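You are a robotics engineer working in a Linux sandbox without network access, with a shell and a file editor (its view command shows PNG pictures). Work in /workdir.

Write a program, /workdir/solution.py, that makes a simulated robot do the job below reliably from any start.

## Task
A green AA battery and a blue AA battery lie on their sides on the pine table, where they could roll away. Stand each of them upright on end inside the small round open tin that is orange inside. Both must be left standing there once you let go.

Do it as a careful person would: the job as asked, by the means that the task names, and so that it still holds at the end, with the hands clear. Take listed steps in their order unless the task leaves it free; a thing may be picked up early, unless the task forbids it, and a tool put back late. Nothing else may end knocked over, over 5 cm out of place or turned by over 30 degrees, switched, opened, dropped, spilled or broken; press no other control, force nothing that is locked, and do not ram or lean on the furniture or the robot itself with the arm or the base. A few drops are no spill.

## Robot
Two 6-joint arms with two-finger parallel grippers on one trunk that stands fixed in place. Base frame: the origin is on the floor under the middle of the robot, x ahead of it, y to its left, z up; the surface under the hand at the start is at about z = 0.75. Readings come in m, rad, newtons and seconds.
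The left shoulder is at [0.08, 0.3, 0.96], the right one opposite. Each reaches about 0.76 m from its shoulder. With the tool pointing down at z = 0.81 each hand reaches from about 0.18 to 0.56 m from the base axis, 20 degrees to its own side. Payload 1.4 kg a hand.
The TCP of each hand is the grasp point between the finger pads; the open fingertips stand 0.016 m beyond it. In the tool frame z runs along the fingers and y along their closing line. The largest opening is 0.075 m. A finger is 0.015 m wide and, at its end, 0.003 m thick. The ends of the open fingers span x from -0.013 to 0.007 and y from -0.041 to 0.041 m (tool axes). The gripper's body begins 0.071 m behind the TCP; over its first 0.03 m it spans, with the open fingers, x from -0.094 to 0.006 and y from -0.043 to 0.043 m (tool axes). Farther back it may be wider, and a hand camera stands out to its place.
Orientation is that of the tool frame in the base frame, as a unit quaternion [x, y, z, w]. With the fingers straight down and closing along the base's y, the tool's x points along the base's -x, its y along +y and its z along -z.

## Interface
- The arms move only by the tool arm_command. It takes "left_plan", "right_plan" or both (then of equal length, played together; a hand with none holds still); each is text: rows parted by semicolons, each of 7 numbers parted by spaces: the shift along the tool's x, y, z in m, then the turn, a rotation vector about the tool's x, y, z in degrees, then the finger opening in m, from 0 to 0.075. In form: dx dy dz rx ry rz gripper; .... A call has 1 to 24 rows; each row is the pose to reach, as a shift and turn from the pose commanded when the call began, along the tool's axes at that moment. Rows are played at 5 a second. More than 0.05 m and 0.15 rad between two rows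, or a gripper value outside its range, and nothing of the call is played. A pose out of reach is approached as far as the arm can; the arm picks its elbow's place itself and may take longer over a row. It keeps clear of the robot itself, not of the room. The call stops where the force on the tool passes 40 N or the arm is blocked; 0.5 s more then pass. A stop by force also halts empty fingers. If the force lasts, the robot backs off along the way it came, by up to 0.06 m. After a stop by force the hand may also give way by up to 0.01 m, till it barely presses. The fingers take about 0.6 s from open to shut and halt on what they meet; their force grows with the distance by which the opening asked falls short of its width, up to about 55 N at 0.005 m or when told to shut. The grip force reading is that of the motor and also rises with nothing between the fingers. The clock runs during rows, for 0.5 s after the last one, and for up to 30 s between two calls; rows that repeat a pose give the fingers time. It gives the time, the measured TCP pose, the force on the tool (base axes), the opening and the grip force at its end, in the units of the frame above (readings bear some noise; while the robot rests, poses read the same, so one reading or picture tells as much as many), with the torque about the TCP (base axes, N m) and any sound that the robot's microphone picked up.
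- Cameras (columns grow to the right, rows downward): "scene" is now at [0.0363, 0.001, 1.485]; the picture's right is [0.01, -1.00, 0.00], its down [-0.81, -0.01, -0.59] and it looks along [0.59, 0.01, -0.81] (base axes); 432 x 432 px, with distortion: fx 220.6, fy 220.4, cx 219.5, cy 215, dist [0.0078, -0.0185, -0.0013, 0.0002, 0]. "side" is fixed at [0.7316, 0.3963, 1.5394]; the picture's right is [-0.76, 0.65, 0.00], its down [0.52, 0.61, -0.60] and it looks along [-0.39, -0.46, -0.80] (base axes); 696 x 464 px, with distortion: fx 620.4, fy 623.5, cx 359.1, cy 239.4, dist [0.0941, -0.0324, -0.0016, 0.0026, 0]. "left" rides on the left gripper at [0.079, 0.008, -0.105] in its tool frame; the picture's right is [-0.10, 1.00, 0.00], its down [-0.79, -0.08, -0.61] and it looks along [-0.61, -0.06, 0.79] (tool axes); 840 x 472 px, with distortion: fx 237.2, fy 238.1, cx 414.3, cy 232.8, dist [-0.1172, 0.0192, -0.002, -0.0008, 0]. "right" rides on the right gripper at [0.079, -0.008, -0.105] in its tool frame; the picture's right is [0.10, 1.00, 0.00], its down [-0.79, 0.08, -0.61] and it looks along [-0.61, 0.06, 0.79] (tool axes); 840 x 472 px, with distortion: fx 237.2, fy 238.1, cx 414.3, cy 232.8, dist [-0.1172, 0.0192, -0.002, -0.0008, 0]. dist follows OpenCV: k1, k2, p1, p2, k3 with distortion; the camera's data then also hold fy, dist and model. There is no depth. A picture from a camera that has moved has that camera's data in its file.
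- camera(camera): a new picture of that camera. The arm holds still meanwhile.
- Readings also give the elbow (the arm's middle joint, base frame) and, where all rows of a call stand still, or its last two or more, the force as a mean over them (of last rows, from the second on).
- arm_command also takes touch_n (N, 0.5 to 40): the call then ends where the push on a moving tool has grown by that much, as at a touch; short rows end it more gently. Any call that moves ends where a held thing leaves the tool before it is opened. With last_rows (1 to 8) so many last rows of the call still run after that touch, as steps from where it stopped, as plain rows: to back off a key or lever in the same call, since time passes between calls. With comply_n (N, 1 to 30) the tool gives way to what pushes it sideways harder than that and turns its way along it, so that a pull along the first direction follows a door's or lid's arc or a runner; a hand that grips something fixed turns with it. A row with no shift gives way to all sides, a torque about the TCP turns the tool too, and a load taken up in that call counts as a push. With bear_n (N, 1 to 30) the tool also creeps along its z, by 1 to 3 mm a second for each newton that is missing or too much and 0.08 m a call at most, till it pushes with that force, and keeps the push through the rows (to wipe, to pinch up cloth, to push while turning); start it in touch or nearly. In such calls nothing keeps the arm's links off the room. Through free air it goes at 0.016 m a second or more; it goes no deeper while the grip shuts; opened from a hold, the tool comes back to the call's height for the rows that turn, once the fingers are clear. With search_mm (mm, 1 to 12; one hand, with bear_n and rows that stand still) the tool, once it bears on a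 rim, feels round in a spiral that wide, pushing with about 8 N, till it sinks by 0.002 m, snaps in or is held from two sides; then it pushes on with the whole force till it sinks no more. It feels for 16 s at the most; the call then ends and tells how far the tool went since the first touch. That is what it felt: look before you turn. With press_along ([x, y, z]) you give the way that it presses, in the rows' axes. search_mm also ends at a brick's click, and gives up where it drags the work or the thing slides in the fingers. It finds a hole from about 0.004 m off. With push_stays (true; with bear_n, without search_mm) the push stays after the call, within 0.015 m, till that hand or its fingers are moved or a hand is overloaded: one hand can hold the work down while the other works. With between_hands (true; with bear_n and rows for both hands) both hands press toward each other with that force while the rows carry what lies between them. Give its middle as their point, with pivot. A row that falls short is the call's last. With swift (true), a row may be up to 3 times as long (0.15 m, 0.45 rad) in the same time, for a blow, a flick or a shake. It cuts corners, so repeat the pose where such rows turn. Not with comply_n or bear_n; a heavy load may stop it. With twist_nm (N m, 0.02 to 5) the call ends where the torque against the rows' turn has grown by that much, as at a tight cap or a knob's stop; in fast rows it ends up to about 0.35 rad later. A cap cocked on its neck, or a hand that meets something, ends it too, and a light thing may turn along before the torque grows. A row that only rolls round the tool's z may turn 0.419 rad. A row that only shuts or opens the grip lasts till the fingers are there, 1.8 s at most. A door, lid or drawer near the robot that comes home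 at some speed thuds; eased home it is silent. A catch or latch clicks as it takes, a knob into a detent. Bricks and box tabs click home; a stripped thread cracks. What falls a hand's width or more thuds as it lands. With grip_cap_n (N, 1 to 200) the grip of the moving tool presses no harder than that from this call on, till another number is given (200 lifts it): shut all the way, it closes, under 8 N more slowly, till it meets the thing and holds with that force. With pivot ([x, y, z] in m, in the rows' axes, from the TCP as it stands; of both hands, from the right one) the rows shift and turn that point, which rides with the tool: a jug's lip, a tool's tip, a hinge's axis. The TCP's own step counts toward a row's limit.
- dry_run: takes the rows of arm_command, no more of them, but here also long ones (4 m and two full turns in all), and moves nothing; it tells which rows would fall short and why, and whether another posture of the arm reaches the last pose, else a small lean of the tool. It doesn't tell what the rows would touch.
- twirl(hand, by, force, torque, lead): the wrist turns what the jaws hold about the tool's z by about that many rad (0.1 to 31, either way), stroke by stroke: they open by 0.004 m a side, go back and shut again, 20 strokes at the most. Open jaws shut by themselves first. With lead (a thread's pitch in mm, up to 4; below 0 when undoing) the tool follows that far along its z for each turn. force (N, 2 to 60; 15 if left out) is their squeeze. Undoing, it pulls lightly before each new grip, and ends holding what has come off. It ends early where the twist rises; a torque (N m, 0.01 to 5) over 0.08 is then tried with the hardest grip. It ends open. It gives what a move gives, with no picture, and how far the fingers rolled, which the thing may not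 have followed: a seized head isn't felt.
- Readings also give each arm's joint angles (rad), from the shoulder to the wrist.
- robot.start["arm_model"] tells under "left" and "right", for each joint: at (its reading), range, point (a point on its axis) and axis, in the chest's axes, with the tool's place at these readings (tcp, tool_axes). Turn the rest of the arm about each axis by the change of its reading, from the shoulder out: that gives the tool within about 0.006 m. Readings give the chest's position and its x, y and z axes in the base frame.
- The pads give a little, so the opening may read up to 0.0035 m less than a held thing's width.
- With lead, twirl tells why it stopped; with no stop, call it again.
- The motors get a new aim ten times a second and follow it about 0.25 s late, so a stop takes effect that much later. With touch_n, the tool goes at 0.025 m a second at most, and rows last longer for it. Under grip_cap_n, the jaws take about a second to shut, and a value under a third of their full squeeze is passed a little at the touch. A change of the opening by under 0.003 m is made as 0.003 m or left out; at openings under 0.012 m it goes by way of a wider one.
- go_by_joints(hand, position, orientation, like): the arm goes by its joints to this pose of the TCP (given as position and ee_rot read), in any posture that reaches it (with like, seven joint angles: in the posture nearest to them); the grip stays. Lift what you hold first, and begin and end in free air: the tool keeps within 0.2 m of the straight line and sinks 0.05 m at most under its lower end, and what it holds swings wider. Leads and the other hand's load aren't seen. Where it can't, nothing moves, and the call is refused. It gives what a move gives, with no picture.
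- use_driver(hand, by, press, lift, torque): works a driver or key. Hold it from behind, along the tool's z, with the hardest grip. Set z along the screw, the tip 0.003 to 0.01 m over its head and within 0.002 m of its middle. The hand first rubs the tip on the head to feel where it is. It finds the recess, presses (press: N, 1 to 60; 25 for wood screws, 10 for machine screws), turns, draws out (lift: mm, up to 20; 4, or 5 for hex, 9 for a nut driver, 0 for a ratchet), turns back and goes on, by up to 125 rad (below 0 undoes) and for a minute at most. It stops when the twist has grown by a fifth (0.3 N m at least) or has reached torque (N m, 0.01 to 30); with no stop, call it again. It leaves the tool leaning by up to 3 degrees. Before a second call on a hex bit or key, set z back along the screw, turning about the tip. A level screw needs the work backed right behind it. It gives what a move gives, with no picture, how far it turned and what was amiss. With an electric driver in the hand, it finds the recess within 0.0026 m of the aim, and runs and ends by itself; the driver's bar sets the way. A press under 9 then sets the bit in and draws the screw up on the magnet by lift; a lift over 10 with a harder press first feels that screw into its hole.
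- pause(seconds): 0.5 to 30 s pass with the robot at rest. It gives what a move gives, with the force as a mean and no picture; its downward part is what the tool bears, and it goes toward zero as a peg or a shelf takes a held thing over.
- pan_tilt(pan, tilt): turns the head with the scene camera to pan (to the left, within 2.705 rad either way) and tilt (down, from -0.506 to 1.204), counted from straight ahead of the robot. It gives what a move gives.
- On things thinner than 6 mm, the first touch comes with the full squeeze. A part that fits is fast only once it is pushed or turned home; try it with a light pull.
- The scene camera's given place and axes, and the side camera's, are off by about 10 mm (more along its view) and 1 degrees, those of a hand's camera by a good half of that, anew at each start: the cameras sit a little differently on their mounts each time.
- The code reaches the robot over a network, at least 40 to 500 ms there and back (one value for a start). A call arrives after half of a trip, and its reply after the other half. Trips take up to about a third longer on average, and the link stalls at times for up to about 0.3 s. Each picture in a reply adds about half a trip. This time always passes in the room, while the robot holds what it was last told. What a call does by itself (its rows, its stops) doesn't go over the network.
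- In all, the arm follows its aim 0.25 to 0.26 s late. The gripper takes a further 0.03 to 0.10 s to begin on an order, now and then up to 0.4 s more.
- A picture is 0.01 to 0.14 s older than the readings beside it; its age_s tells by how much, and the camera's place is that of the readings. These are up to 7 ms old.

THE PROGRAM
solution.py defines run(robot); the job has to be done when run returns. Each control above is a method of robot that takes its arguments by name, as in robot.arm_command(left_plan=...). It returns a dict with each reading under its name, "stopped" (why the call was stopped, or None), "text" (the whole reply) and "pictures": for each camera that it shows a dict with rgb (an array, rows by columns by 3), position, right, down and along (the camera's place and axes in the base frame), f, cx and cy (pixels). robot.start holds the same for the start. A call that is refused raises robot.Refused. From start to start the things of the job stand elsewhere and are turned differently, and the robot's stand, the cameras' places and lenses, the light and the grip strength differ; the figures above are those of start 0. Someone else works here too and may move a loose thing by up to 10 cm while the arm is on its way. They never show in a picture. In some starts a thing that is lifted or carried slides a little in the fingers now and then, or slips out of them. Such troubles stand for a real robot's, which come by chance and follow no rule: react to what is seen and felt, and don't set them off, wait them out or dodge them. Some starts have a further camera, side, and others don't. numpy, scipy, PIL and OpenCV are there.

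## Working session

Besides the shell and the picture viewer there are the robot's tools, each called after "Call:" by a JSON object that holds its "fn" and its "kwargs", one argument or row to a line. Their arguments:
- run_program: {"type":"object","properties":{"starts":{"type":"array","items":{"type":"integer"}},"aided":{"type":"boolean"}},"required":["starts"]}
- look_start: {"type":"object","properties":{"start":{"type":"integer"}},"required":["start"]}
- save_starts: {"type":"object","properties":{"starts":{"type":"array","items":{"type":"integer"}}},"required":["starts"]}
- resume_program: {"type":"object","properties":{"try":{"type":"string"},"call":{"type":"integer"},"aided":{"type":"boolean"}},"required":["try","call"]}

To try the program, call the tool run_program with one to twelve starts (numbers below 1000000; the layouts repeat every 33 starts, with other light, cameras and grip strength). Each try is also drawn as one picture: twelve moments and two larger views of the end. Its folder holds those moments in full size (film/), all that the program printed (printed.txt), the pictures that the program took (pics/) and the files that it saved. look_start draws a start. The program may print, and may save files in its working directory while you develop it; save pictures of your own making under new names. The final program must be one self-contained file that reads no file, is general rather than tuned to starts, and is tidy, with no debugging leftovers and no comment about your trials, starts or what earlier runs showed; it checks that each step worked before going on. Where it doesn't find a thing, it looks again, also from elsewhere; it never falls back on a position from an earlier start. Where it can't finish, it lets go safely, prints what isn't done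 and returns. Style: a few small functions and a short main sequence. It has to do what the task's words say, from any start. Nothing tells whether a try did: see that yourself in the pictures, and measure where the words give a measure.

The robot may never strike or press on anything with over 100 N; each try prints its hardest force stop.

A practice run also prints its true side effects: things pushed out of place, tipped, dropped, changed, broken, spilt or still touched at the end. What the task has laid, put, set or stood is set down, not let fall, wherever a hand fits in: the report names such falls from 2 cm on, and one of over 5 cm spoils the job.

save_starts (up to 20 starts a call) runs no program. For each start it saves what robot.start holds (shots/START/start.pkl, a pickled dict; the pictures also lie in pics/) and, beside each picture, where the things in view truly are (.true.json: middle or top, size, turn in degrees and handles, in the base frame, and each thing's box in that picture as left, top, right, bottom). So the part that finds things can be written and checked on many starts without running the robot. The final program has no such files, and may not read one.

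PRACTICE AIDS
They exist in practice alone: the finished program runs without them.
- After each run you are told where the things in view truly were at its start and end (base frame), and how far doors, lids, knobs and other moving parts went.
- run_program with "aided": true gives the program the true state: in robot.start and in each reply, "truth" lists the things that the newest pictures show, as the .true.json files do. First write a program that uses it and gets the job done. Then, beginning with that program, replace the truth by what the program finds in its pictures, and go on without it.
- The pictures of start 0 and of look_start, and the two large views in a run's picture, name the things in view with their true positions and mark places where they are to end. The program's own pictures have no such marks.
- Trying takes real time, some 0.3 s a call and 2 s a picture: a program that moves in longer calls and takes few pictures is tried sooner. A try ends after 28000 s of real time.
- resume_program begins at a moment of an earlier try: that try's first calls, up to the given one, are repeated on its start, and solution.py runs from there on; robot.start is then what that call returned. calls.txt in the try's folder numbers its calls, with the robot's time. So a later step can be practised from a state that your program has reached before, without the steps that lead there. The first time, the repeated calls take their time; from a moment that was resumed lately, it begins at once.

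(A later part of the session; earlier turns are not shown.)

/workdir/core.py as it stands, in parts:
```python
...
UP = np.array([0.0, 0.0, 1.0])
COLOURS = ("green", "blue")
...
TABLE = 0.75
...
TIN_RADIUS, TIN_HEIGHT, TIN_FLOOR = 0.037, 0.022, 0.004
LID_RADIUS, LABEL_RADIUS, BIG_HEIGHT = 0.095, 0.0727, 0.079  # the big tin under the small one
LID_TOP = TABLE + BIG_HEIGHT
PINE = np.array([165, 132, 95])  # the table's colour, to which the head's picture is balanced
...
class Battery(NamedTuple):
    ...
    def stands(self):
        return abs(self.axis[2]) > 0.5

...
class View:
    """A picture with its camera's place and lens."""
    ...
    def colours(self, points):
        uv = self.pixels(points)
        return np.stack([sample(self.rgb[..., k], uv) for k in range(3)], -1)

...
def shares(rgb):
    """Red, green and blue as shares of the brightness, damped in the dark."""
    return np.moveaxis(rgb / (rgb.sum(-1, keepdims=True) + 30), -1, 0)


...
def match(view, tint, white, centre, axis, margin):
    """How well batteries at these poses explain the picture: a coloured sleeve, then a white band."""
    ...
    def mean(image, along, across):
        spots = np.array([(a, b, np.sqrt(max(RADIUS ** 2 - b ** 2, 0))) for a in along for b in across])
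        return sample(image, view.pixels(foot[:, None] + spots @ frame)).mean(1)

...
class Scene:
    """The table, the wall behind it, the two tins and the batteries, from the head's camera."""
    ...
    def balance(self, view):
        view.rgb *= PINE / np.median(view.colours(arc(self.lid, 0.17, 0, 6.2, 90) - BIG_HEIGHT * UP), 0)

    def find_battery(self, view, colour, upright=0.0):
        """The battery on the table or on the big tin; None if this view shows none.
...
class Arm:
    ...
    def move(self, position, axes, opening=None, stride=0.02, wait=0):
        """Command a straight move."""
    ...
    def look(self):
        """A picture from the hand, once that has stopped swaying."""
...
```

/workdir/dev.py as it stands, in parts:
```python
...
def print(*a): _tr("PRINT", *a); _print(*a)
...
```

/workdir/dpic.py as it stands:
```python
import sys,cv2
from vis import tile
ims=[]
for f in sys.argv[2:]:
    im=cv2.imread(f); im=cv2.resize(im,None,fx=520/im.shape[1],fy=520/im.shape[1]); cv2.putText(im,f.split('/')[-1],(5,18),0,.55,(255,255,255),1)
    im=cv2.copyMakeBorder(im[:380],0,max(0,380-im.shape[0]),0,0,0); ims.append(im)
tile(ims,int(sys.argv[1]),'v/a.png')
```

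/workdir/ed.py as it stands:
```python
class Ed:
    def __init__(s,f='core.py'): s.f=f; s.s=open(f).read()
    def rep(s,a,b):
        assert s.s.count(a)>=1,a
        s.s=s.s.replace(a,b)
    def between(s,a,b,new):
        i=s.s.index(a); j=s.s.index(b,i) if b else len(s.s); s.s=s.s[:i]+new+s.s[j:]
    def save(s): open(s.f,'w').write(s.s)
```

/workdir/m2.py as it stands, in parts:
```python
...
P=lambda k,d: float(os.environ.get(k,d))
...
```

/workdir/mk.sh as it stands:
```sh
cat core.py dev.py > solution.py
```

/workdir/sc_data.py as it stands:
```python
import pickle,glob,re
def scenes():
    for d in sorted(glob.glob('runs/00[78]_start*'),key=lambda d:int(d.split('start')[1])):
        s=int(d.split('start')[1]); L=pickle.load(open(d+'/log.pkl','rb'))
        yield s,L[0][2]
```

Call:
{"fn": "save_starts", "kwargs": {
  "starts": [519,520,521,522,523,524,525,526,527,528,529,530,531,532,533,534,535,536,537,538]
}}

```text
shots/519: start.pkl, pics/000_scene.true.json, pics/000_right.true.json, pics/000_left.true.json, pics/000_side.true.json
shots/520: start.pkl, pics/000_scene.true.json, pics/000_right.true.json, pics/000_left.true.json, pics/000_side.true.json
shots/521: start.pkl, pics/000_scene.true.json, pics/000_right.true.json, pics/000_left.true.json, pics/000_side.true.json
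shots/522: start.pkl, pics/000_scene.true.json, pics/000_right.true.json, pics/000_left.true.json, pics/000_side.true.json
shots/523: start.pkl, pics/000_scene.true.json, pics/000_right.true.json, pics/000_left.true.json, pics/000_side.true.json
shots/524: start.pkl, pics/000_scene.true.json, pics/000_right.true.json, pics/000_left.true.json, pics/000_side.true.json
shots/525: start.pkl, pics/000_scene.true.json, pics/000_right.true.json, pics/000_left.true.json, pics/000_side.true.json
shots/526: start.pkl, pics/000_scene.true.json, pics/000_right.true.json, pics/000_left.true.json, pics/000_side.true.json
shots/527: start.pkl, pics/000_scene.true.json, pics/000_right.true.json, pics/000_left.true.json, pics/000_side.true.json
shots/528: start.pkl, pics/000_scene.true.json, pics/000_right.true.json, pics/000_left.true.json, pics/000_side.true.json
shots/529: start.pkl, pics/000_scene.true.json, pics/000_right.true.json, pics/000_left.true.json, pics/000_side.true.json
shots/530: start.pkl, pics/000_scene.true.json, pics/000_right.true.json, pics/000_left.true.json, pics/000_side.true.json
shots/531: start.pkl, pics/000_scene.true.json, pics/000_right.true.json, pics/000_left.true.json, pics/000_side.true.json
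shots/532: start.pkl, pics/000_scene.true.json, pics/000_right.true.json, pics/000_left.true.json, pics/000_side.true.json
shots/533: start.pkl, pics/000_scene.true.json, pics/000_right.true.json, pics/000_left.true.json, pics/000_side.true.json
shots/534: start.pkl, pics/000_scene.true.json, pics/000_right.true.json, pics/000_left.true.json, pics/000_side.true.json
shots/535: start.pkl, pics/000_scene.true.json, pics/000_right.true.json, pics/000_left.true.json, pics/000_side.true.json
shots/536: start.pkl, pics/000_scene.true.json, pics/000_right.true.json, pics/000_left.true.json, pics/000_side.true.json
shots/537: start.pkl, pics/000_scene.true.json, pics/000_right.true.json, pics/000_left.true.json, pics/000_side.true.json
shots/538: start.pkl, pics/000_scene.true.json, pics/000_right.true.json, pics/000_left.true.json, pics/000_side.true.json
```

```bash
cd /workdir; ls shots | tr '\n' ' '; cat t_sc.py | head -40; cat lu.sh; sh lu.sh 023_start122; sh lu.sh 023_start131; sh lu.sh 023_start133
```

```text
0 1 10 11 12 128 13 14 15 16 17 18 19 2 20 21 22 23 24 25 26 27 28 29 3 30 31 32 33 34 35 36 37 38 39 4 5 500 501 502 503 504 505 506 507 508 509 510 511 512 513 514 515 516 517 518 519 520 521 522 523 524 525 526 527 528 529 530 531 532 533 534 535 536 537 538 6 7 8 9 exec(open('core.py').read())
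from sc_data import scenes
from kin import truth
from vis import tile
np.set_printoptions(precision=3,suppress=True,linewidth=200)
def log(*a,image=None,**k): pass
class Fake:
    def __init__(s,p): s.p=p
    def camera(s,camera): return {'pictures':{camera:s.p}}
    def pan_tilt(s,**k): pass
ims=[]
for s,p in scenes():
    sc=Scene(Fake(p)); v=sc.view; T=truth(s)
    B=sorted([t for t in T if 'batt' in t['name']],key=lambda t:-t['centre'][1])+[t for t in T if t['name']=='eraser']
    tin=np.array([t['centre'] for t in T if t['name']=='round pick tin'][0]); err=(sc.tin-tin)*[1,1,0]
    ring=sc.lid*[1,1,0]+arc(TABLE*UP,.17,0,6.28,100); wood=np.median(v.colours(ring),0)
    lab=np.median(v.colours(arc(sc.lid,.06,0,6.28,100)),0)
    o=f'{s} wood {shares(wood)} {wood.sum():.0f} lab {shares(lab)}'
    row=[]
    for t in B:
        u=np.round(v.pixels(np.array(t['centre'])+err)).astype(int)
        c=v.rgb[u[1]-12:u[1]+13,u[0]-12:u[0]+13]
        row.append(cv2.resize(np.clip(c*400/wood.sum(),0,255).astype(np.uint8)[...,::-1],None,fx=6,fy=6,interpolation=cv2.INTER_NEAREST))
    ims.append(np.hstack(row)); print(o)
tile(ims,4,'v/a.png')
F='s/Battery\(centre=array//; s/axis=array//; s/np.float(32|64)//g; s/ +/ /g; s/, trust=0.0, score=0.0//; s/([0-9]\.[0-9]{3})[0-9]+/\1/g'
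grep -E "^(plan|PRINT Set|swing|over|tin |set|upright)|pic " runs/$1/trace.txt | sed -E "$F" | awk '/pic (left|right)/{n=$1;next} /^swing/{sw=$2;next} /^tin/{printf "%s sw %s tin %s/%s\n",n,sw,$(NF-1),$NF;next} {print}' | sed -E ':a;N;$!ba;s/\n(over|upright)/ \1/g' | cut -c1-150
 #10 pic scene [[0.45, -0.09, 0.757] y-17.0 t0] [[0.488, -0.39, 0.757] y-68.0 t0]
plan right (-28, 0, 0, 0) ([ 0.39 , -0.06 , 0.757]), ([0.793, 0.608, 0. ]))
plan left (25, -8, 0, 0.008) None
#82 sw 5.865 tin 0.767/0.76 over [-7.287 -1.303 0.119] 0.047 [ 0.024 -0.038 0.003] 0.836 [0.037 0.000 0.029 ]
#85 sw 4.702 tin 0.803/0.58 over [-1.447 0.385 -0.032] 0.029 [ 0.004 -0.012 0.001] 0.861 [0.037 0.000 0.029]
#88 sw 4.898 tin 0.642/0.39 over [ 0.681 0.515 -0.056] 0.036 [-0.001 -0.002 0.000] 0.854 [0.037 0.000 0.029]
set [ 0.000 0.001 -0.003]
#100 sw 4.898 tin 0.767/0.75 upright green 1.300 0.682 [ 0.020 -0.017 0.002] upright blue 0.362 -0.336 [-0.018 0.005 -0.004]
 #105 pic scene [[0.536, -0.226, 0.858] y95.0 t90] [[0.488, -0.39, 0.757] y-68.0 t0]
plan right (15, 0, 0, 0) ([ 0.42 , -0.39 , 0.757]), ([ 0.274, -0.961, 0. ]))
plan right (25, 0, 0, 0.008) None
#167 sw -28.721 tin 0.642/0.77 over [-3.248 22.206 0.363] 0.057 [0.049 0.023 0.002 ] 0.301 [ 0.018 -0.000 0.043]
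#170 sw -57.025 tin 0.446/0.92 over [-5.272 27.507 -0.029] 0.028 [0.025 0.007 0.000] 0.268 [ 0.008 -0.001 0.057]
#173 sw -36.620 tin 0.375/0.9 over [ 2.625 -18.330 0.325] 0.050 [-0.006 0.001 -0.000] 0.408 [ 0.015 -0.002 0.048]
#176 sw -57.736 tin 0.339/0.91 over [-2.819 18.827 -0.150] 0.009 [0.010 0.000 0.000] 0.628 [ 0.007 -0.002 0.059]
#179 sw -37.315 tin 0.321/0.93 over [ 2.538 -18.269 0.361] 0.055 [-0.007 -0.003 -0.000] 0.397 [ 0.014 -0.002 0.048]
#182 sw -57.137 tin 0.303/0.91 over [-2.804 17.445 -0.140] 0.011 [0.013 0.002 0.000] 0.579 [ 0.008 -0.001 0.058]
#185 sw -37.179 tin 0.25/0.91
#188 sw -33.971 tin 0.357/0.94 over [ 3.702 -21.294 0.492] 0.052 [ 0.005 -0.000 0.000] 0.351 [ 0.016 -0.001 0.046]
#191 sw -59.695 tin 0.303/0.91 over [-4.142 23.398 -0.159] 0.018 [0.011 0.002 0.000] 0.574 [ 0.006 -0.002 0.059]
PRINT Setback: the blue battery could not be lined up with the tin
 #210 pic scene [[0.536, -0.226, 0.858] y95.0 t90] [[0.418, -0.376, 0.757] y-73.0 t0]
plan right (25, 0, 0, 0.008) None
#240 sw -4.690 tin 0.660/0.77 over [ 0.584 -0.298 0.011] 0.059 [0.047 0.025 0.002 ] 0.978 [0.032 0.000 0.031]
#243 sw -3.583 tin 0.660/0.75 over [ 0.704 -0.910 -0.000] 0.036 [0.014 0.004 0.000] 1.017 [0.032 0.000 0.031]
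#246 sw -4.953 tin 0.678/0.74 over [-0.049 0.068 0.000] 0.030 [0.005 0.002 0.000] 1.059 [0.032 0.000 0.031]
#249 sw -5.618 tin 0.678/0.74 over [-0.147 0.961 0.019] 0.033 [-0.000 0.000 0. ] 0.965 [0.032 0.000 0.032]
set [-0.001 -0.000 -0.000]
#262 sw -5.618 tin 0.589/0.78 upright green 0.934 0.7 [ 0.014 -0.014 0.001] upright blue 0.801 0.647 [-0.001 0.009 -0. ]
 #10 pic scene [[0.472, -0.038, 0.757] y4.0 t0] [[0.465, -0.391, 0.757] y77.0 t0]
plan right (-15, 0, 0, 0) ([0.45 , 0.03 , 0.757]), ([0.336, 0.941, 0. ]))
plan left (20, 0, 0, 0.008) None
#91 sw 3.518 tin 0.535/0.35
#94 sw 5.892 tin 0.821/0.59 over [-3.754 -0.871 0.204] 0.054 [ 0.047 -0.047 -0.001] 0.791 [ 0.035 -0.001 0.024]
#97 sw 4.424 tin 0.446/0.35
#100 sw 4.836 tin 0.642/0.41 over [ 0.010 0.84 -0.011] 0.047 [ 0.015 -0.022 -0.000] 0.775 [ 0.035 -0.001 0.025]
#103 sw 3.431 tin 0.375/0.32
#106 sw 3.201 tin 0.625/0.46 over [ 0.688 0.791 -0.044] 0.041 [ 0.010 -0.017 -0.000] 0.771 [ 0.035 -0.001 0.025]
#109 sw 2.626 tin 0.392/0.15
#112 sw 3.483 tin 0.589/0.39 over [ 1.134 -0.080 -0.062] 0.045 [ 0.011 -0.016 -0.000] 0.797 [ 0.035 -0.000 0.024]
#115 sw 4.174 tin 0.5/0.19
PRINT Setback: the green battery could not be lined up with the tin
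 #138 pic scene [[0.448, 0.028, 0.757] y69.0 t0] [[0.465, -0.391, 0.757] y77.0 t0]
plan left (20, 0, 0, 0.008) None
#169 sw 5.168 tin 0.553/0.38 over [-0.31 0.705 0.018] 0.076 [ 0.038 -0.042 -0.002] 0.860 [ 0.036 -0.001 0.024]
#172 sw 6.446 tin 0.714/0.5 over [-2.262 0.146 0.119] 0.030 [ 0.010 -0.009 -0.000] 0.796 [ 0.036 -0.001 0.024]
#175 sw 6.305 tin 0.714/0.48 over [-0.930 -0.422 0.057] 0.027 [ 0.003 -0.004 -0.000] 0.799 [ 0.036 -0.001 0.024]
#178 sw 5.188 tin 0.607/0.41 over [ 1.118 0.382 -0.058] 0.030 [ 0.000 -0.003 -0. ] 0.826 [ 0.036 -0.001 0.024]
set [-0.002 0.001 -0.007]
#190 sw 5.188 tin 0.803/0.6 upright green 1.252 0.7 [ 0.026 -0.017 -0.000] upright blue 0.370 -0.325 [-0.020 0.013 -0.002]
 #196 pic scene [[0.54, -0.243, 0.858] y106.0 t90] [[0.465, -0.391, 0.757] y77.0 t0]
plan right (15, 0, 180, 0) ([ 0.42 , -0.48 , 0.757]), ([0.834, 0.551, 0. ]))
plan right (25, 0, 0, 0.008) None
#262 sw 1.966 tin 0.75/0.76 over [ 2.178 -5.363 -0.005 ] 0.047 [0.046 0.015 0.003] 1.073 [ 0.035 -0.000 0.029]
#265 sw 0.232 tin 0.714/0.75 over [0.018 0.300 0.010] 0.036 [0.013 0.003 0.001 ] 1.110 [ 0.035 -0.000 0.030]
#268 sw -0.514 tin 0.75/0.76 over [-0.085 0.482 0.009] 0.032 [0.002 0.001 0.000] 1.077 [ 0.035 -0.000 0.031 ]
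set [-0.000 -0.000 -0.001]
#281 sw -0.514 tin 0.732/0.78 upright green 1.066 0.7 [ 0.012 -0.011 0.002] upright blue 0.946 0.581 [-0.002 0.011 0.000]
 #10 pic scene [[0.456, 0.312, 0.757] y-45.0 t0] [[0.515, -0.135, 0.757] y-97.0 t0]
plan left (20, 0, 0, 0.008) None
#40 sw -0.546 tin 0.75/0.76 over [1.575 0.482 0.009] 0.075 [ 0.054 -0.039 -0.001] 0.815 [ 0.030 -0.000 0.026 ]
#43 sw -2.195 tin 0.75/0.73 over [ 0.414 -0.272 -0.011] 0.032 [ 0.018 -0.010 -0.000] 0.887 [ 0.030 -0.000 0.026]
#46 sw -4.339 tin 0.75/0.71 over [0.867 1.952 0.073] 0.037 [ 0.002 -0.001 -0.000] 0.906 [ 0.029 -0.000 0.026]
set [-0.001 0.001 -0.002]
#59 sw -4.339 tin 0.714/0.76 upright green 0.857 0.540 [0.016 0.001 0.001] upright blue 0.094 -0.238 [-0.006 0.004 -0.001]
 #65 pic scene [[0.535, 0.077, 0.858] y110.0 t90] [[0.515, -0.135, 0.757] y-97.0 t0]
plan right (25, 0, 0, 0.008) None
#97 sw -38.078 tin 0.857/0.76 over [-20.376 23.574 0.053] 0.051 [0.039 0.029 0.001] 0.323 [ 0.016 -0.000 0.048]
#100 sw -41.014 tin 0.785/0.91 over [-2.217 4.91 0.151] 0.041 [0.012 0.008 0.000] 0.601 [ 0.012 -0.001 0.050]
PRINT Setback: the tin is out of reach as the blue battery is held
 #124 pic scene [[0.535, 0.077, 0.858] y110.0 t90] [[0.517, -0.117, 0.757] y-104.0 t45]
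plan right (-15, 0, 180, 0) ([ 0.45 , -0.12 , 0.757]), ([ 0.169, -0.985, 0. ]))
plan right (25, 0, 0, 0.008) None
#201 sw -29.404 tin 0.857/0.75 over [-15.071 17.971 0.097] 0.049 [0.040 0.029 0.001] 0.551 [ 0.022 -0. 0.046]
#204 sw -28.319 tin 0.732/0.91 over [0.398 0.337 0.018 ] 0.040 [0.013 0.007 0.000] 0.746 [0.023 0.000 0.046]
#207 sw -30.403 tin 0.803/0.9 over [-1.009 1.592 0.039] 0.032 [0.002 0.002 0.000] 0.871 [ 0.022 -0.000 0.047 ]
set [-0.001 -0.000 -0.001]
#221 sw -30.403 tin 0.803/0.91 upright green 1.626 0.620 [0.015 0.004 0.000] upright blue 1.123 0.425 [ 0.000 0.013 -0.003]
```

```bash
cd /workdir; export OMP_NUM_THREADS=1; cat > t_light.py <<'E'
import pickle,os,json
exec(open('core.py').read())
np.set_printoptions(precision=3,suppress=True,linewidth=200)
rows=[]
for s in sorted(map(int,os.listdir('shots'))):
    st=pickle.load(open(f'shots/{s}/start.pkl','rb'))
    o=[s]
    for cam in ('scene','left','right'):
        v=View(st,cam)
        if cam=='scene': x,y=np.mgrid[.3:.7:.01,-.2:.2:.01]
        else: x,y=np.mgrid[.42:.62:.01,.15:.4:.01]; y=y*(1 if cam=='left' else -1)
        w=np.median(v.colours(np.stack([x,y,0*x+TABLE],-1)).reshape(-1,3),0)
        o+=[w[0],w[1]/w[0],w[2]/w[0]]
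    rows.append(o)
R=np.array(rows)
print(np.percentile(R[:,1:],[0,5,25,50,75,95,100],axis=0))
print(R[np.argsort(R[:,3])[:6]]); print(R[np.argsort(R[:,3])[-5:]])
print(R[np.argsort(R[:,1])[:4]]); print(np.corrcoef(R[:,[3,6,9]].T))
E
python3 t_light.py; ls runs/023_start131/d*tin* | head -12; python3 dpic.py 3 runs/023_start131/d09[147]_tin.png runs/023_start131/d10[039]_tin.png
```

```text
[[131.662   0.641   0.38   34.72    0.478   0.326  30.187   0.42    0.223]
 [138.068   0.686   0.419  71.708   0.654   0.369  39.243   0.48    0.309]
 [154.852   0.723   0.458 114.819   0.699   0.409  77.165   0.676   0.379]
 [167.26    0.745   0.488 135.054   0.726   0.448 124.67    0.715   0.431]
 [178.637   0.764   0.515 157.242   0.755   0.479 149.473   0.746   0.465]
 [195.428   0.796   0.565 204.319   0.797   0.56  218.484   0.795   0.529]
 [224.087   0.839   0.638 248.363   0.936   0.759 249.772   0.864   0.625]]
[[128.    154.587   0.668   0.38  142.314   0.673   0.359 120.886   0.715   0.372]
 [519.    185.32    0.686   0.404 125.524   0.668   0.35  168.355   0.684   0.369]
 [ 31.    176.768   0.683   0.405 159.183   0.708   0.402 147.865   0.72    0.406]
 [510.    199.418   0.689   0.412 111.782   0.685   0.42  153.801   0.679   0.39 ]
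 [525.    146.865   0.676   0.419 123.595   0.936   0.682 121.893   0.652   0.364]
 [ 12.    197.628   0.7     0.421  89.671   0.687   0.405  42.      0.76    0.463]]
[[ 32.    160.973   0.796   0.565 147.      0.718   0.464  43.989   0.497   0.33 ]
 [520.    179.169   0.796   0.567 118.874   0.699   0.415 118.961   0.706   0.433]
 [524.    166.301   0.775   0.572 127.789   0.772   0.526 139.124   0.78    0.544]
 [  7.    131.662   0.773   0.574 200.084   0.77    0.539 142.004   0.693   0.465]
 [531.    174.066   0.839   0.638 195.961   0.796   0.546 148.707   0.77    0.519]]
[[  7.    131.662   0.773   0.574 200.084   0.77    0.539 142.004   0.693   0.465]
 [ 34.    135.918   0.778   0.524 142.754   0.74    0.466 113.762   0.795   0.509]
 [537.    135.923   0.728   0.482  67.991   0.478   0.326 139.173   0.73    0.448]
 [500.    137.496   0.738   0.491 138.219   0.723   0.455  79.768   0.657   0.433]]
[[1.    0.455 0.382]
 [0.455 1.    0.375]
 [0.382 0.375 1.   ]]
runs/023_start131/d091_tin.png
runs/023_start131/d094_tin.png
runs/023_start131/d097_tin.png
runs/023_start131/d100_tin.png
runs/023_start131/d103_tin.png
runs/023_start131/d106_tin.png
runs/023_start131/d109_tin.png
runs/023_start131/d112_tin.png
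runs/023_start131/d115_tin.png
runs/023_start131/d169_tin.png
runs/023_start131/d172_tin.png
runs/023_start131/d175_tin.png
```

View /workdir/v/a.png

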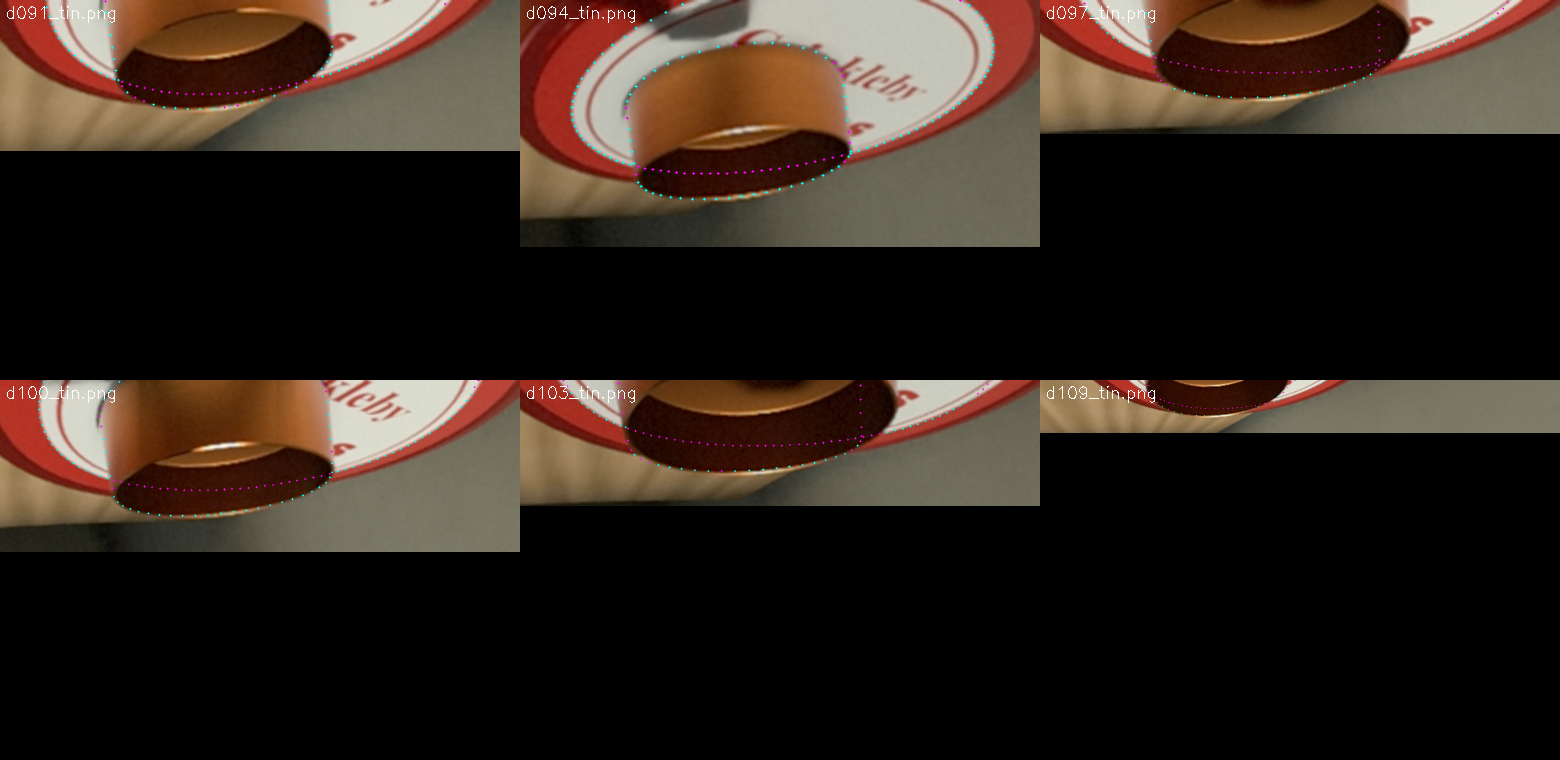

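```bash
cd /workdir; awk '/#8[6-9] /{p=1} /#117 /{p=0} p' runs/023_start131/trace.txt | cut -c1-170; awk '/#166 /{p=1} /#182 /{p=0} p' runs/023_start131/trace.txt | cut -c1-170; cat pic.py; python3 pic.py v/a.png 2 0.9 - 023_start131:106,109,112,178
```

```text
  #86 l t89.2 [ 0.476  -0.0372  0.8297] lag [-0.9  0.8 -7.5] [0.4 0.9 0.5] F[7.1, -3.3, -1.2] w0.013 
  #87 l t90.2 [ 0.4928 -0.1132  0.909 ] lag [-2.4  0.9 -9.6] [0.6 1.2 0.2] F[-3.2, 2.0, -3.0] w0.013 
  #88 l t91.3 [ 0.4959 -0.1909  0.9669] lag [ -1.4  -1.  -12.1] [ 0.8  1.2 -0.2] F[6.9, -7.7, 0.2] w0.013 
  #89 l t92.2 [ 0.4956 -0.1919  0.9505] lag [-1.8 -2.  11.5] [-1.  -0.5 -0.2] F[1.4, -1.1, 2.5] w0.013 
  #90 l t93.4 [ 0.4955 -0.1919  0.9463] lag [-1.9 -2.   7.3] [-0.8 -0.3 -0.3] F[0.5, 0.6, 1.4] w0.013 
  #91 pic left [[0.498, -0.201, 0.931] y160.0 t94] [[0.465, -0.391, 0.757] y77.0 t0]
swing 3.5183
tin [-0.0071 -0.0002 -0.0038 -0.027   0.0376  0.0026  0.0006] 0.5357 0.35
  #92 l t95.3 [ 0.4867 -0.1813  0.9285] lag [ -2.7  -0.4 -18.9] [ 1.1  1.5 -0.3] F[6.1, -6.3, -0.8] w0.013 
  #93 l t96.5 [ 0.4867 -0.1812  0.9283] lag [ -2.7  -0.3 -19.1] [ 1.2  1.5 -0.2] F[3.8, -4.3, -1.6] w0.013 
  #94 pic left [[0.489, -0.19, 0.912] y-166.0 t91] [[0.465, -0.391, 0.757] y77.0 t0]
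swing 5.8926
tin [-0.0063  0.0011 -0.0014 -0.0148  0.051   0.0035  0.001 ] 0.8214 0.59
over [-3.7547 -0.8711  0.2046] 0.0544 [ 0.0479 -0.0477 -0.0017] 0.7918318 [ 0.0353 -0.0014  0.0248]
  #95 l t98.7 [ 0.5243 -0.2169  0.9316] lag [-1.8  0.9 -0.2] [ 0.8  0.  -0.1] F[-9.1, 9.2, 0.2] w0.013 
  #96 l t99.9 [ 0.5245 -0.2169  0.932 ] lag [-1.6  0.9  0.2] [ 0.7 -0.  -0.3] F[-5.3, 5.2, 0.8] w0.013 
  #97 pic left [[0.528, -0.226, 0.917] y143.0 t96] [[0.465, -0.391, 0.757] y77.0 t0]
swing 4.4242
tin [ 0.0028 -0.0165 -0.0015  0.0721  0.0521  0.0049 -0.0051] 0.4464 0.35
  #98 l t101.8 [ 0.5178 -0.2087  0.9223] lag [ -0.4   0.1 -17.9] [ 1.7  0.9 -0.2] F[6.6, -8.2, -1.0] w0.013 
  #99 l t103.0 [ 0.5178 -0.2087  0.9221] lag [ -0.4   0.1 -18.1] [1.7 0.9 0. ] F[3.7, -6.0, -2.3] w0.013 
  #100 pic left [[0.521, -0.218, 0.906] y147.0 t94] [[0.465, -0.391, 0.757] y77.0 t0]
swing 4.8362
tin [-0.001  -0.0019  0.0014 -0.013   0.0491  0.0038 -0.0004] 0.6429 0.41
over [ 0.0106  0.84   -0.0114] 0.0479 [ 0.015  -0.0225 -0.0004] 0.775981 [ 0.0353 -0.0012  0.0253]
  #101 l t105.2 [ 0.5285 -0.2248  0.9329] lag [0.7 1.7 6.3] [-0.1 -0.7  0.1] F[-9.3, 9.7, 0.4] w0.013 
  #102 l t106.4 [ 0.5282 -0.225   0.9305] lag [0.4 1.5 3.9] [ 0.1 -0.5 -0. ] F[-5.4, 4.9, 0.1] w0.013 
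  #103 pic left [[0.534, -0.233, 0.915] y137.0 t96] [[0.465, -0.391, 0.757] y77.0 t0]
swing 3.4318
tin [ 0.0023 -0.0174 -0.0024  0.0932  0.0669  0.0079 -0.0088] 0.375 0.32
  #104 l t108.4 [ 0.5205 -0.2163  0.9162] lag [  0.6   1.2 -18.8] [ 1.7  0.9 -0.1] F[6.3, -9.0, -3.0] w0.013 
  #105 l t109.6 [ 0.5205 -0.2163  0.916 ] lag [  0.6   1.2 -19. ] [ 1.7  0.9 -0.1] F[4.7, -5.5, -1.1] w0.013 
  #106 pic left [[0.525, -0.224, 0.899] y141.0 t94] [[0.465, -0.391, 0.757] y77.0 t0]
swing 3.2018
tin [-0.0019 -0.0014  0.0007 -0.0106  0.052   0.0036  0.0001] 0.625 0.46
over [ 0.6885  0.7911 -0.0442] 0.0412 [ 0.0107 -0.0171 -0.0004] 0.7713766 [ 0.035  -0.001   0.0252]
  #107 l t111.5 [ 0.5281 -0.2292  0.9362] lag [1.5 1.7 9.2] [-0.3 -0.6  0. ] F[-6.4, 7.0, 0.6] w0.013 
  #108 l t112.7 [ 0.528  -0.2292  0.9363] lag [1.4 1.7 9.3] [-0.3 -0.6  0. ] F[-3.8, 4.7, 1.0] w0.013 
  #109 pic left [[0.534, -0.237, 0.921] y135.0 t95] [[0.465, -0.391, 0.757] y77.0 t0]
swing 2.6262
tin [-0.0025  0.0012 -0.0005 -0.0182  0.0755  0.0074 -0.0039] 0.3929 0.15
  #110 l t114.8 [ 0.5196 -0.2194  0.919 ] lag [  0.9   2.5 -16.4] [ 1.5  1.  -0.1] F[9.9, -10.3, -2.5] w0.013 
  #111 l t115.9 [ 0.5195 -0.2196  0.9203] lag [  0.8   2.3 -15.1] [ 1.4  0.9 -0. ] F[4.9, -5.5, -1.0] w0.013 
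  #112 pic left [[0.525, -0.227, 0.903] y137.0 t93] [[0.465, -0.391, 0.757] y77.0 t0]
swing 3.4835
tin [-0.0008 -0.0004  0.0002  0.0043  0.0548  0.0043 -0.0021] 0.5893 0.39
over [ 1.1345 -0.0807 -0.0626] 0.045 [ 0.0113 -0.016  -0.0007] 0.7975358 [ 0.0352 -0.0008  0.0247]
  #113 l t117.8 [ 0.5267 -0.2333  0.9325] lag [0.8 0.9 9.4] [-0.8 -0.3 -0.1] F[-9.8, 10.3, -0.3] w0.013 
  #114 l t119.0 [ 0.5266 -0.2334  0.9326] lag [0.7 0.8 9.5] [-0.8 -0.3 -0.2] F[-5.9, 6.7, -0.4] w0.013 
  #115 pic left [[0.532, -0.241, 0.917] y136.0 t95] [[0.465, -0.391, 0.757] y77.0 t0]
swing 4.1743
tin [-0.0017  0.0007 -0.0012 -0.0171  0.0506  0.0038 -0.0007] 0.5 0.19
  #116 l t121.0 [ 0.5178 -0.2239  0.9117] lag [ -0.2   1.3 -19.8] [ 1.1  1.4 -0.2] F[8.1, -7.1, -1.5] w0.013 
  #166 l t172.4 [ 0.4956 -0.1906  0.9689] lag [ -2.3  -1.3 -10.1] [ 0.8  1.3 -0.4] F[0.8, -2.1, -0.6] w0.013 
  #167 l t173.3 [ 0.4964 -0.1915  0.9497] lag [-1.5 -2.2 10.7] [-0.8 -0.  -0.2] F[-1.8, 0.9, 2.6] w0.013 
  #168 l t174.5 [ 0.4963 -0.1914  0.9496] lag [-1.6 -2.1 10.6] [-0.8 -0.  -0.2] F[0.7, -0.4, 1.9] w0.013 
  #169 pic left [[0.499, -0.201, 0.934] y159.0 t94] [[0.465, -0.391, 0.757] y77.0 t0]
swing 5.1682
tin [-0.0079 -0.0009 -0.0039  0.0062  0.0467  0.0047 -0.0027] 0.5536 0.38
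over [-0.31    0.7058  0.0189] 0.0766 [ 0.0387 -0.0421 -0.0021] 0.8601802 [ 0.0367 -0.0012  0.0243]
  #170 l t177.1 [ 0.5219 -0.2216  0.9056] lag [-3.  -1.2  5.2] [-0.2 -0.2 -0.2] F[0.5, -0.5, -0.5] w0.013 
  #171 l t178.3 [ 0.5221 -0.2214  0.9052] lag [-2.8 -1.   4.8] [-0.2 -0.2 -0.2] F[-4.2, 4.0, 1.1] w0.013 
  #172 pic left [[0.525, -0.23, 0.889] y161.0 t94] [[0.465, -0.391, 0.757] y77.0 t0]
swing 6.4463
tin [-0.0004  0.0001  0.0032 -0.0157  0.0537  0.0041  0.0016] 0.7143 0.5
over [-2.2621  0.146   0.1194] 0.0308 [ 0.0102 -0.0093 -0.0004] 0.79666674 [ 0.0366 -0.0013  0.0248]
  #173 l t180.2 [ 0.5278 -0.2272  0.9022] lag [-5.  -0.1  0.6] [ 0.6  0.4 -0.1] F[-2.1, 2.5, 1.2] w0.013 
  #174 l t181.3 [ 0.5287 -0.2267  0.9023] lag [-4.1  0.4  0.7] [ 0.6  0.4 -0.1] F[-5.1, 4.6, 0.6] w0.013 
  #175 pic left [[0.532, -0.235, 0.885] y136.0 t94] [[0.465, -0.391, 0.757] y77.0 t0]
swing 6.3059
tin [-0.0003 -0.0004  0.0008 -0.0173  0.054   0.0041  0.0015] 0.7143 0.48
over [-0.9309 -0.4224  0.0576] 0.0277 [ 0.0031 -0.0045 -0.0001] 0.79989576 [ 0.0364 -0.001   0.0247]
  #176 l t183.2 [ 0.5317 -0.23    0.9052] lag [-3.4  0.6  0.4] [ 0.6  0.5 -0.3] F[-10.0, 11.3, 1.0] w0.013 
  #177 l t184.4 [ 0.532  -0.2298  0.9058] lag [-3.1  0.8  1. ] [ 0.6  0.4 -0.2] F[-5.4, 4.5, 0.4] w0.013 
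  #178 pic left [[0.535, -0.239, 0.889] y132.0 t94] [[0.465, -0.391, 0.757] y77.0 t0]
swing 5.1882
tin [-0.0003 -0.0007 -0.0002 -0.0019  0.0516  0.0043 -0.001 ] 0.6071 0.41
over [ 1.1181  0.3822 -0.0585] 0.0309 [ 0.0006 -0.0031 -0.    ] 0.8267232 [ 0.0368 -0.0017  0.0246]
  #179 l t186.9 [ 0.5325 -0.2318  0.8862] lag [-2.2  1.9  0.3] [ 0.3  0.5 -0.2] F[-4.7, 6.6, 1.0] w0.013 
  #180 l t187.8 [ 0.5329 -0.2326  0.8849] lag [-1.8  1.1  3. ] [ 0.   0.3 -0.2] F[-1.9, 2.0, 1.1] w0.013 
  #181 l t188.7 [ 0.533  -0.2328  0.8799] lag [-1.7  0.9  2. ] [ 0.3  0.4 -0.2] F[0.7, -0.4, -0.5] w0.013 
# pic.py out cols scale crop run:call[,call..] ...
import sys,pickle,cv2,numpy as np,glob
from vis import tile
out,cols,sc,crop=sys.argv[1],int(sys.argv[2]),float(sys.argv[3]),sys.argv[4]; ims=[]
for a in sys.argv[5:]:
    run,calls=a.split(':'); L=pickle.load(open(f'runs/{run}/log.pkl','rb'))
    R=[tuple(map(int,(c.split('-')*2)[:2])) for c in calls.split(',')]
    for n,c,p,T,st in L:
        if any(a<=n<=b for a,b in R):
            im=(255*(p['rgb']/255)**.75).astype(np.uint8)[...,::-1]
            if crop!='-': x0,y0,x1,y1=map(int,crop.split(',')); im=im[y0:y1,x0:x1]
            im=cv2.resize(np.ascontiguousarray(im),None,fx=sc,fy=sc,interpolation=cv2.INTER_CUBIC if sc>1 else cv2.INTER_AREA)
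            cv2.putText(im,f'{run[9:]} #{n}',(5,18),0,.55,(255,255,255),1); ims.append(im)
tile(ims,cols,out)
```

View /workdir/v/a.png

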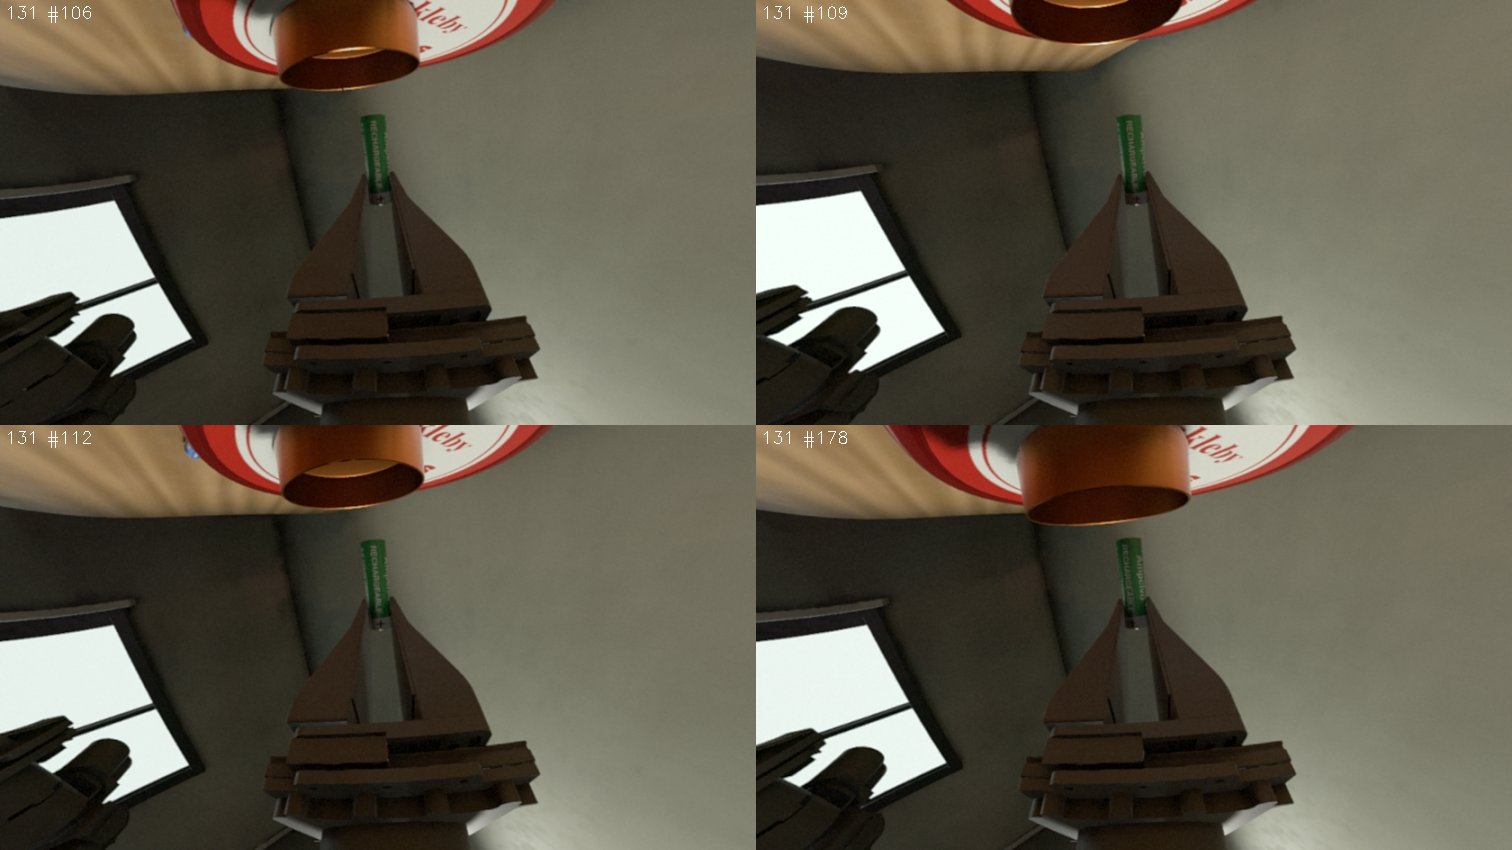

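```bash
cd /workdir; export OMP_NUM_THREADS=1; cat > t_red.py <<'E'
import pickle,os,json
exec(open('core.py').read())
np.set_printoptions(precision=3,suppress=True,linewidth=200)
D=[(n,p,T) for n,_,p,T in pickle.load(open('heads.pkl','rb'))]
for s in sorted(map(int,os.listdir('shots'))):
    st=pickle.load(open(f'shots/{s}/start.pkl','rb')); T=json.load(open(f'shots/{s}/pics/000_scene.true.json'))
    D.append((str(s),st['pictures']['scene'],T if isinstance(T,list) else T.get('things',T)))
step=.005
x,y=np.mgrid[0.15:1.1:step,-0.75:0.75:step]; grid=np.stack([x,y,0*x],-1)+LID_TOP*UP
reach = int(LID_RADIUS / step) + 2
away = step * np.hypot(*np.mgrid[-reach:reach + 1, -reach:reach + 1])
band = (away > LABEL_RADIUS) & (away < LID_RADIUS)
label = (away > 0.75 * LABEL_RADIUS) & (away < 0.9 * LABEL_RADIUS)
disc = away < TIN_RADIUS
V={'old':lambda r,g,b:(g<.4*r)&(b>.6*g)&(r>.4),'a':lambda r,g,b:(g<.45*r)&(r>.45),'b':lambda r,g,b:(g<.5*r)&(r>.45),'c':lambda r,g,b:(g<.55*r)&(r>.4),'d':lambda r,g,b:(g<.5*r)&(r>.4)&(b+.04>.6*g)}
res={k:[] for k in V}; org={k:[] for k in (.5,.55,.6,.65)}
for n,p,T in D:
    v=View({'pictures':{'s':p}},'s')
    xx,yy=np.mgrid[.3:.7:.02,-.3:.3:.02]; v.rgb*=PINE/np.median(v.colours(np.stack([xx,yy,0*xx+TABLE],-1)),(0,1))
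    r,g,b=shares(v.colours(grid))
    tl=[t for t in T if t['name']=='round pick tin']
    if not tl: continue
    tl=np.array(tl[0]['centre'])
    for k,f in V.items():
        m=cv2.filter2D(f(r,g,b).astype(np.float32),-1,band/band.sum()-label/label.sum()); lid=grid.reshape(-1,3)[m.argmax()]
        far=np.linalg.norm(grid-lid,axis=-1)>.06
        res[k].append((m.max(),m[far].max(),np.linalg.norm((lid-tl)[:2]),*(lid-tl)[:2]))
    r, g, b = shares(v.colours(grid + TIN_HEIGHT / 2 * UP))
    for k in org:
        o=cv2.filter2D((b<k*r).astype(np.float32),-1,disc/disc.sum()); o*=np.linalg.norm(grid-lid,axis=-1)<LID_RADIUS-TIN_RADIUS
        tin=grid[o>o.max()-.06].mean(0); org[k].append((o.max(),np.linalg.norm((tin-lid)[:2]),np.linalg.norm((tin-tl)[:2])))
for k,A in res.items(): print(k,len(A),'\n',np.percentile(A,[0,2,10,50,98,100],axis=0).T[:3])
for k,A in org.items(): print(k,'\n',np.percentile(A,[0,2,10,50,98,100],axis=0).T)
E
python3 t_red.py
```

```text
old 259 
 [[0.372 0.404 0.443 0.507 0.611 0.637]
 [0.096 0.102 0.109 0.117 0.137 0.139]
 [0.004 0.005 0.012 0.024 0.045 0.053]]
a 259 
 [[0.5   0.608 0.656 0.728 0.797 0.828]
 [0.126 0.135 0.141 0.159 0.185 0.191]
 [0.003 0.004 0.01  0.022 0.046 0.051]]
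b 259 
 [[0.543 0.62  0.717 0.778 0.838 0.865]
 [0.141 0.146 0.153 0.167 0.191 0.2  ]
 [0.004 0.005 0.009 0.023 0.047 0.051]]
c 259 
 [[0.611 0.649 0.78  0.824 0.876 0.887]
 [0.156 0.159 0.161 0.176 0.198 0.202]
 [0.004 0.004 0.01  0.024 0.048 0.053]]
d 259 
 [[0.574 0.638 0.713 0.759 0.819 0.835]
 [0.135 0.143 0.15  0.165 0.189 0.196]
 [0.001 0.005 0.009 0.023 0.047 0.051]]
0.5 
 [[0.627 0.701 0.774 0.876 0.966 0.972]
 [0.01  0.01  0.013 0.015 0.02  0.05 ]
 [0.001 0.003 0.006 0.015 0.033 0.037]]
0.55 
 [[0.655 0.74  0.807 0.91  0.977 0.989]
 [0.01  0.011 0.013 0.015 0.02  0.049]
 [0.001 0.003 0.006 0.015 0.034 0.037]]
0.6 
 [[0.684 0.764 0.831 0.932 0.989 1.   ]
 [0.01  0.011 0.013 0.015 0.019 0.05 ]
 [0.001 0.002 0.006 0.015 0.034 0.037]]
0.65 
 [[0.712 0.786 0.859 0.955 1.    1.   ]
 [0.01  0.011 0.013 0.015 0.02  0.048]
 [0.001 0.003 0.006 0.014 0.034 0.037]]
```

```bash
cd /workdir; export OMP_NUM_THREADS=1; python3 - <<'E'
from ed import Ed
e=Ed()
e.rep('''    def shades(self, colour):''','''    def balance(self):
        """Take out the colour cast, going by the table before the robot."""
        x, y = np.mgrid[0.3:0.7:0.02, -0.3:0.3:0.02]
        self.rgb *= PINE / np.median(self.colours(np.stack([x, y, TABLE + 0 * x], -1)), (0, 1))
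        return self

    def shades(self, colour):''')
e.rep('''self.view = View(robot.camera(camera="scene"), "scene")''','''self.view = View(robot.camera(camera="scene"), "scene").balance()''')
e.rep("        self.balance(self.view)\n","")
e.between("    def balance(self, view):","    def find_battery","")
e.rep('''        view = arm.look()
        scene.balance(view)
        battery = scene.find_battery(view, colour)''','''        battery = scene.find_battery(arm.look().balance(), colour)''')
e.rep("red = (g < 0.4 * r) & (b > 0.6 * g) & (r > 0.4)","red = (g < 0.55 * r) & (r > 0.4)")
e.rep("(b < 0.5 * r).astype","(b < 0.55 * r).astype")
e.rep("if match.max() < 0.3 or orange.max() < 0.6:","if match.max() < 0.35 or orange.max() < 0.5:")
e.rep("to which the head's picture is balanced","to which pictures are balanced")
e.rep("sum(support) < 0.9","sum(support) < 0.85")
e.rep('''        self.move(self.aim[0] + position - self.position, axes @ self.axes.T @ self.aim[1], **how)
''','''        for _ in range(2):
            self.move(self.aim[0] + position - self.position, axes @ self.axes.T @ self.aim[1], **how)
            if self.position[2] < position[2] + 0.012:
                break
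''')
e.save()
E
cat > t_heads5.py <<'E'
import pickle,sys,collections,os,json
exec(open('core.py').read())
from multiprocessing import Pool
def log(*a,**k): pass
class Fake:
    def __init__(s,p): s.p=p
    def camera(s,camera): return {'pictures':{camera:s.p}}
    def pan_tilt(s,**k): pass
D=[(n,c,p,T) for n,c,p,T in pickle.load(open('heads.pkl','rb'))][::(1 if len(sys.argv)>1 else 1000)]
for s in sorted(map(int,os.listdir('shots'))):
    st=pickle.load(open(f'shots/{s}/start.pkl','rb')); T=json.load(open(f'shots/{s}/pics/000_scene.true.json'))
    D.append((str(s),0,st['pictures']['scene'],T if isinstance(T,list) else T.get('things',T)))
def one(i):
    name,n,p,T=D[i]; out=[]
    try: sc=Scene(Fake(p),1)
    except Setback as e: return [(name,n,str(e))]
    v=sc.view; B=[t for t in T if 'batt' in t['name']]
    tin=[t for t in T if t['name']=='round pick tin']
    if not tin: return [(name,'no tin truth')]
    tin=tin[0]; bias=(sc.tin-tin['centre'])*[1,1,0]
    if np.linalg.norm(sc.tin-sc.lid)>.03: out.append((name,n,'tin-lid',np.round(sc.tin-sc.lid,3)))
    out.append(('AREA',cv2.contourArea(sc.top),sc.wall-sc.lid@sc.back,name))
    for colour in COLOURS:
        b=sc.find_battery(v,colour)
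        if b is None:
            if len(B)==2 and B[COLOURS.index(colour)]['centre'][2]<.85: out.append((name,n,colour,'none'))
        else:
            t=min(B,key=lambda t:np.linalg.norm((b.centre-t['centre']-bias)[:2])) if B else dict(centre=np.zeros(3)); z=t['centre'][2]
            err=np.linalg.norm((b.centre-t['centre']-bias)[:2])
            if err>.02 or b.stands()!=(.765<z<.8) or z>.85: out.append((name,n,colour,len(B),round(float(err),3),z,bool(b.stands()),round(float(b.score),2)))
    return out
cv2.setNumThreads(1)
with Pool() as P: R=sum(P.map(one,range(len(D)),4),[])
for r in R:
    if r[0]!='AREA': print(r)
A=np.array([r[1:3] for r in R if r[0]=='AREA']); print(np.percentile(A,[0,5,50,95,100],axis=0))
E
time python3 t_heads5.py all
```

```text
('012_start8', 7, 'green', 2, 0.008, 0.757, True, 0.81)
('012_start8', 147, 'green', 2, 0.008, 0.757, True, 0.93)
('012_start8', 278, 'tin-lid', array([-0.049,  0.005,  0.   ]))
('012_start8', 278, 'green', 2, 0.023, 0.849, False, 0.64)
('012_start9', 80, 'tin-lid', array([-0.039,  0.005,  0.   ]))
('014_start18', 55, 'blue', 2, 0.003, 0.757, True, 1.01)
('015_start25', 106, 'tin-lid', array([-0.041, -0.012,  0.   ]))
('015_start25', 156, 'tin-lid', array([-0.028, -0.014,  0.   ]))
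('015_start25', 166, 'tin-lid', array([-0.029, -0.011,  0.   ]))
('015_start28', 23, 'green', 'none')
('015_start28', 49, 'green', 'none')
('5', 0, 'blue', 'none')
('14', 0, 'blue', 'none')
('25', 0, 'blue', 'none')
('32', 0, 'blue', 'none')
('38', 0, 'blue', 'none')
('500', 0, 'blue', 'none')
('509', 0, 'blue', 'none')
('520', 0, 'blue', 'none')
('527', 0, 'blue', 'none')
('533', 0, 'blue', 'none')
[[0.41546251 0.22499989]
 [0.44108377 0.23172263]
 [0.65749996 0.24499994]
 [0.72528251 0.39285955]
 [0.73468748 0.41298172]]
real	1m23.256s
user	2m32.745s
sys	0m11.292s
```

```bash
cd /workdir; sh mk.sh
```

```text
(no output)
```

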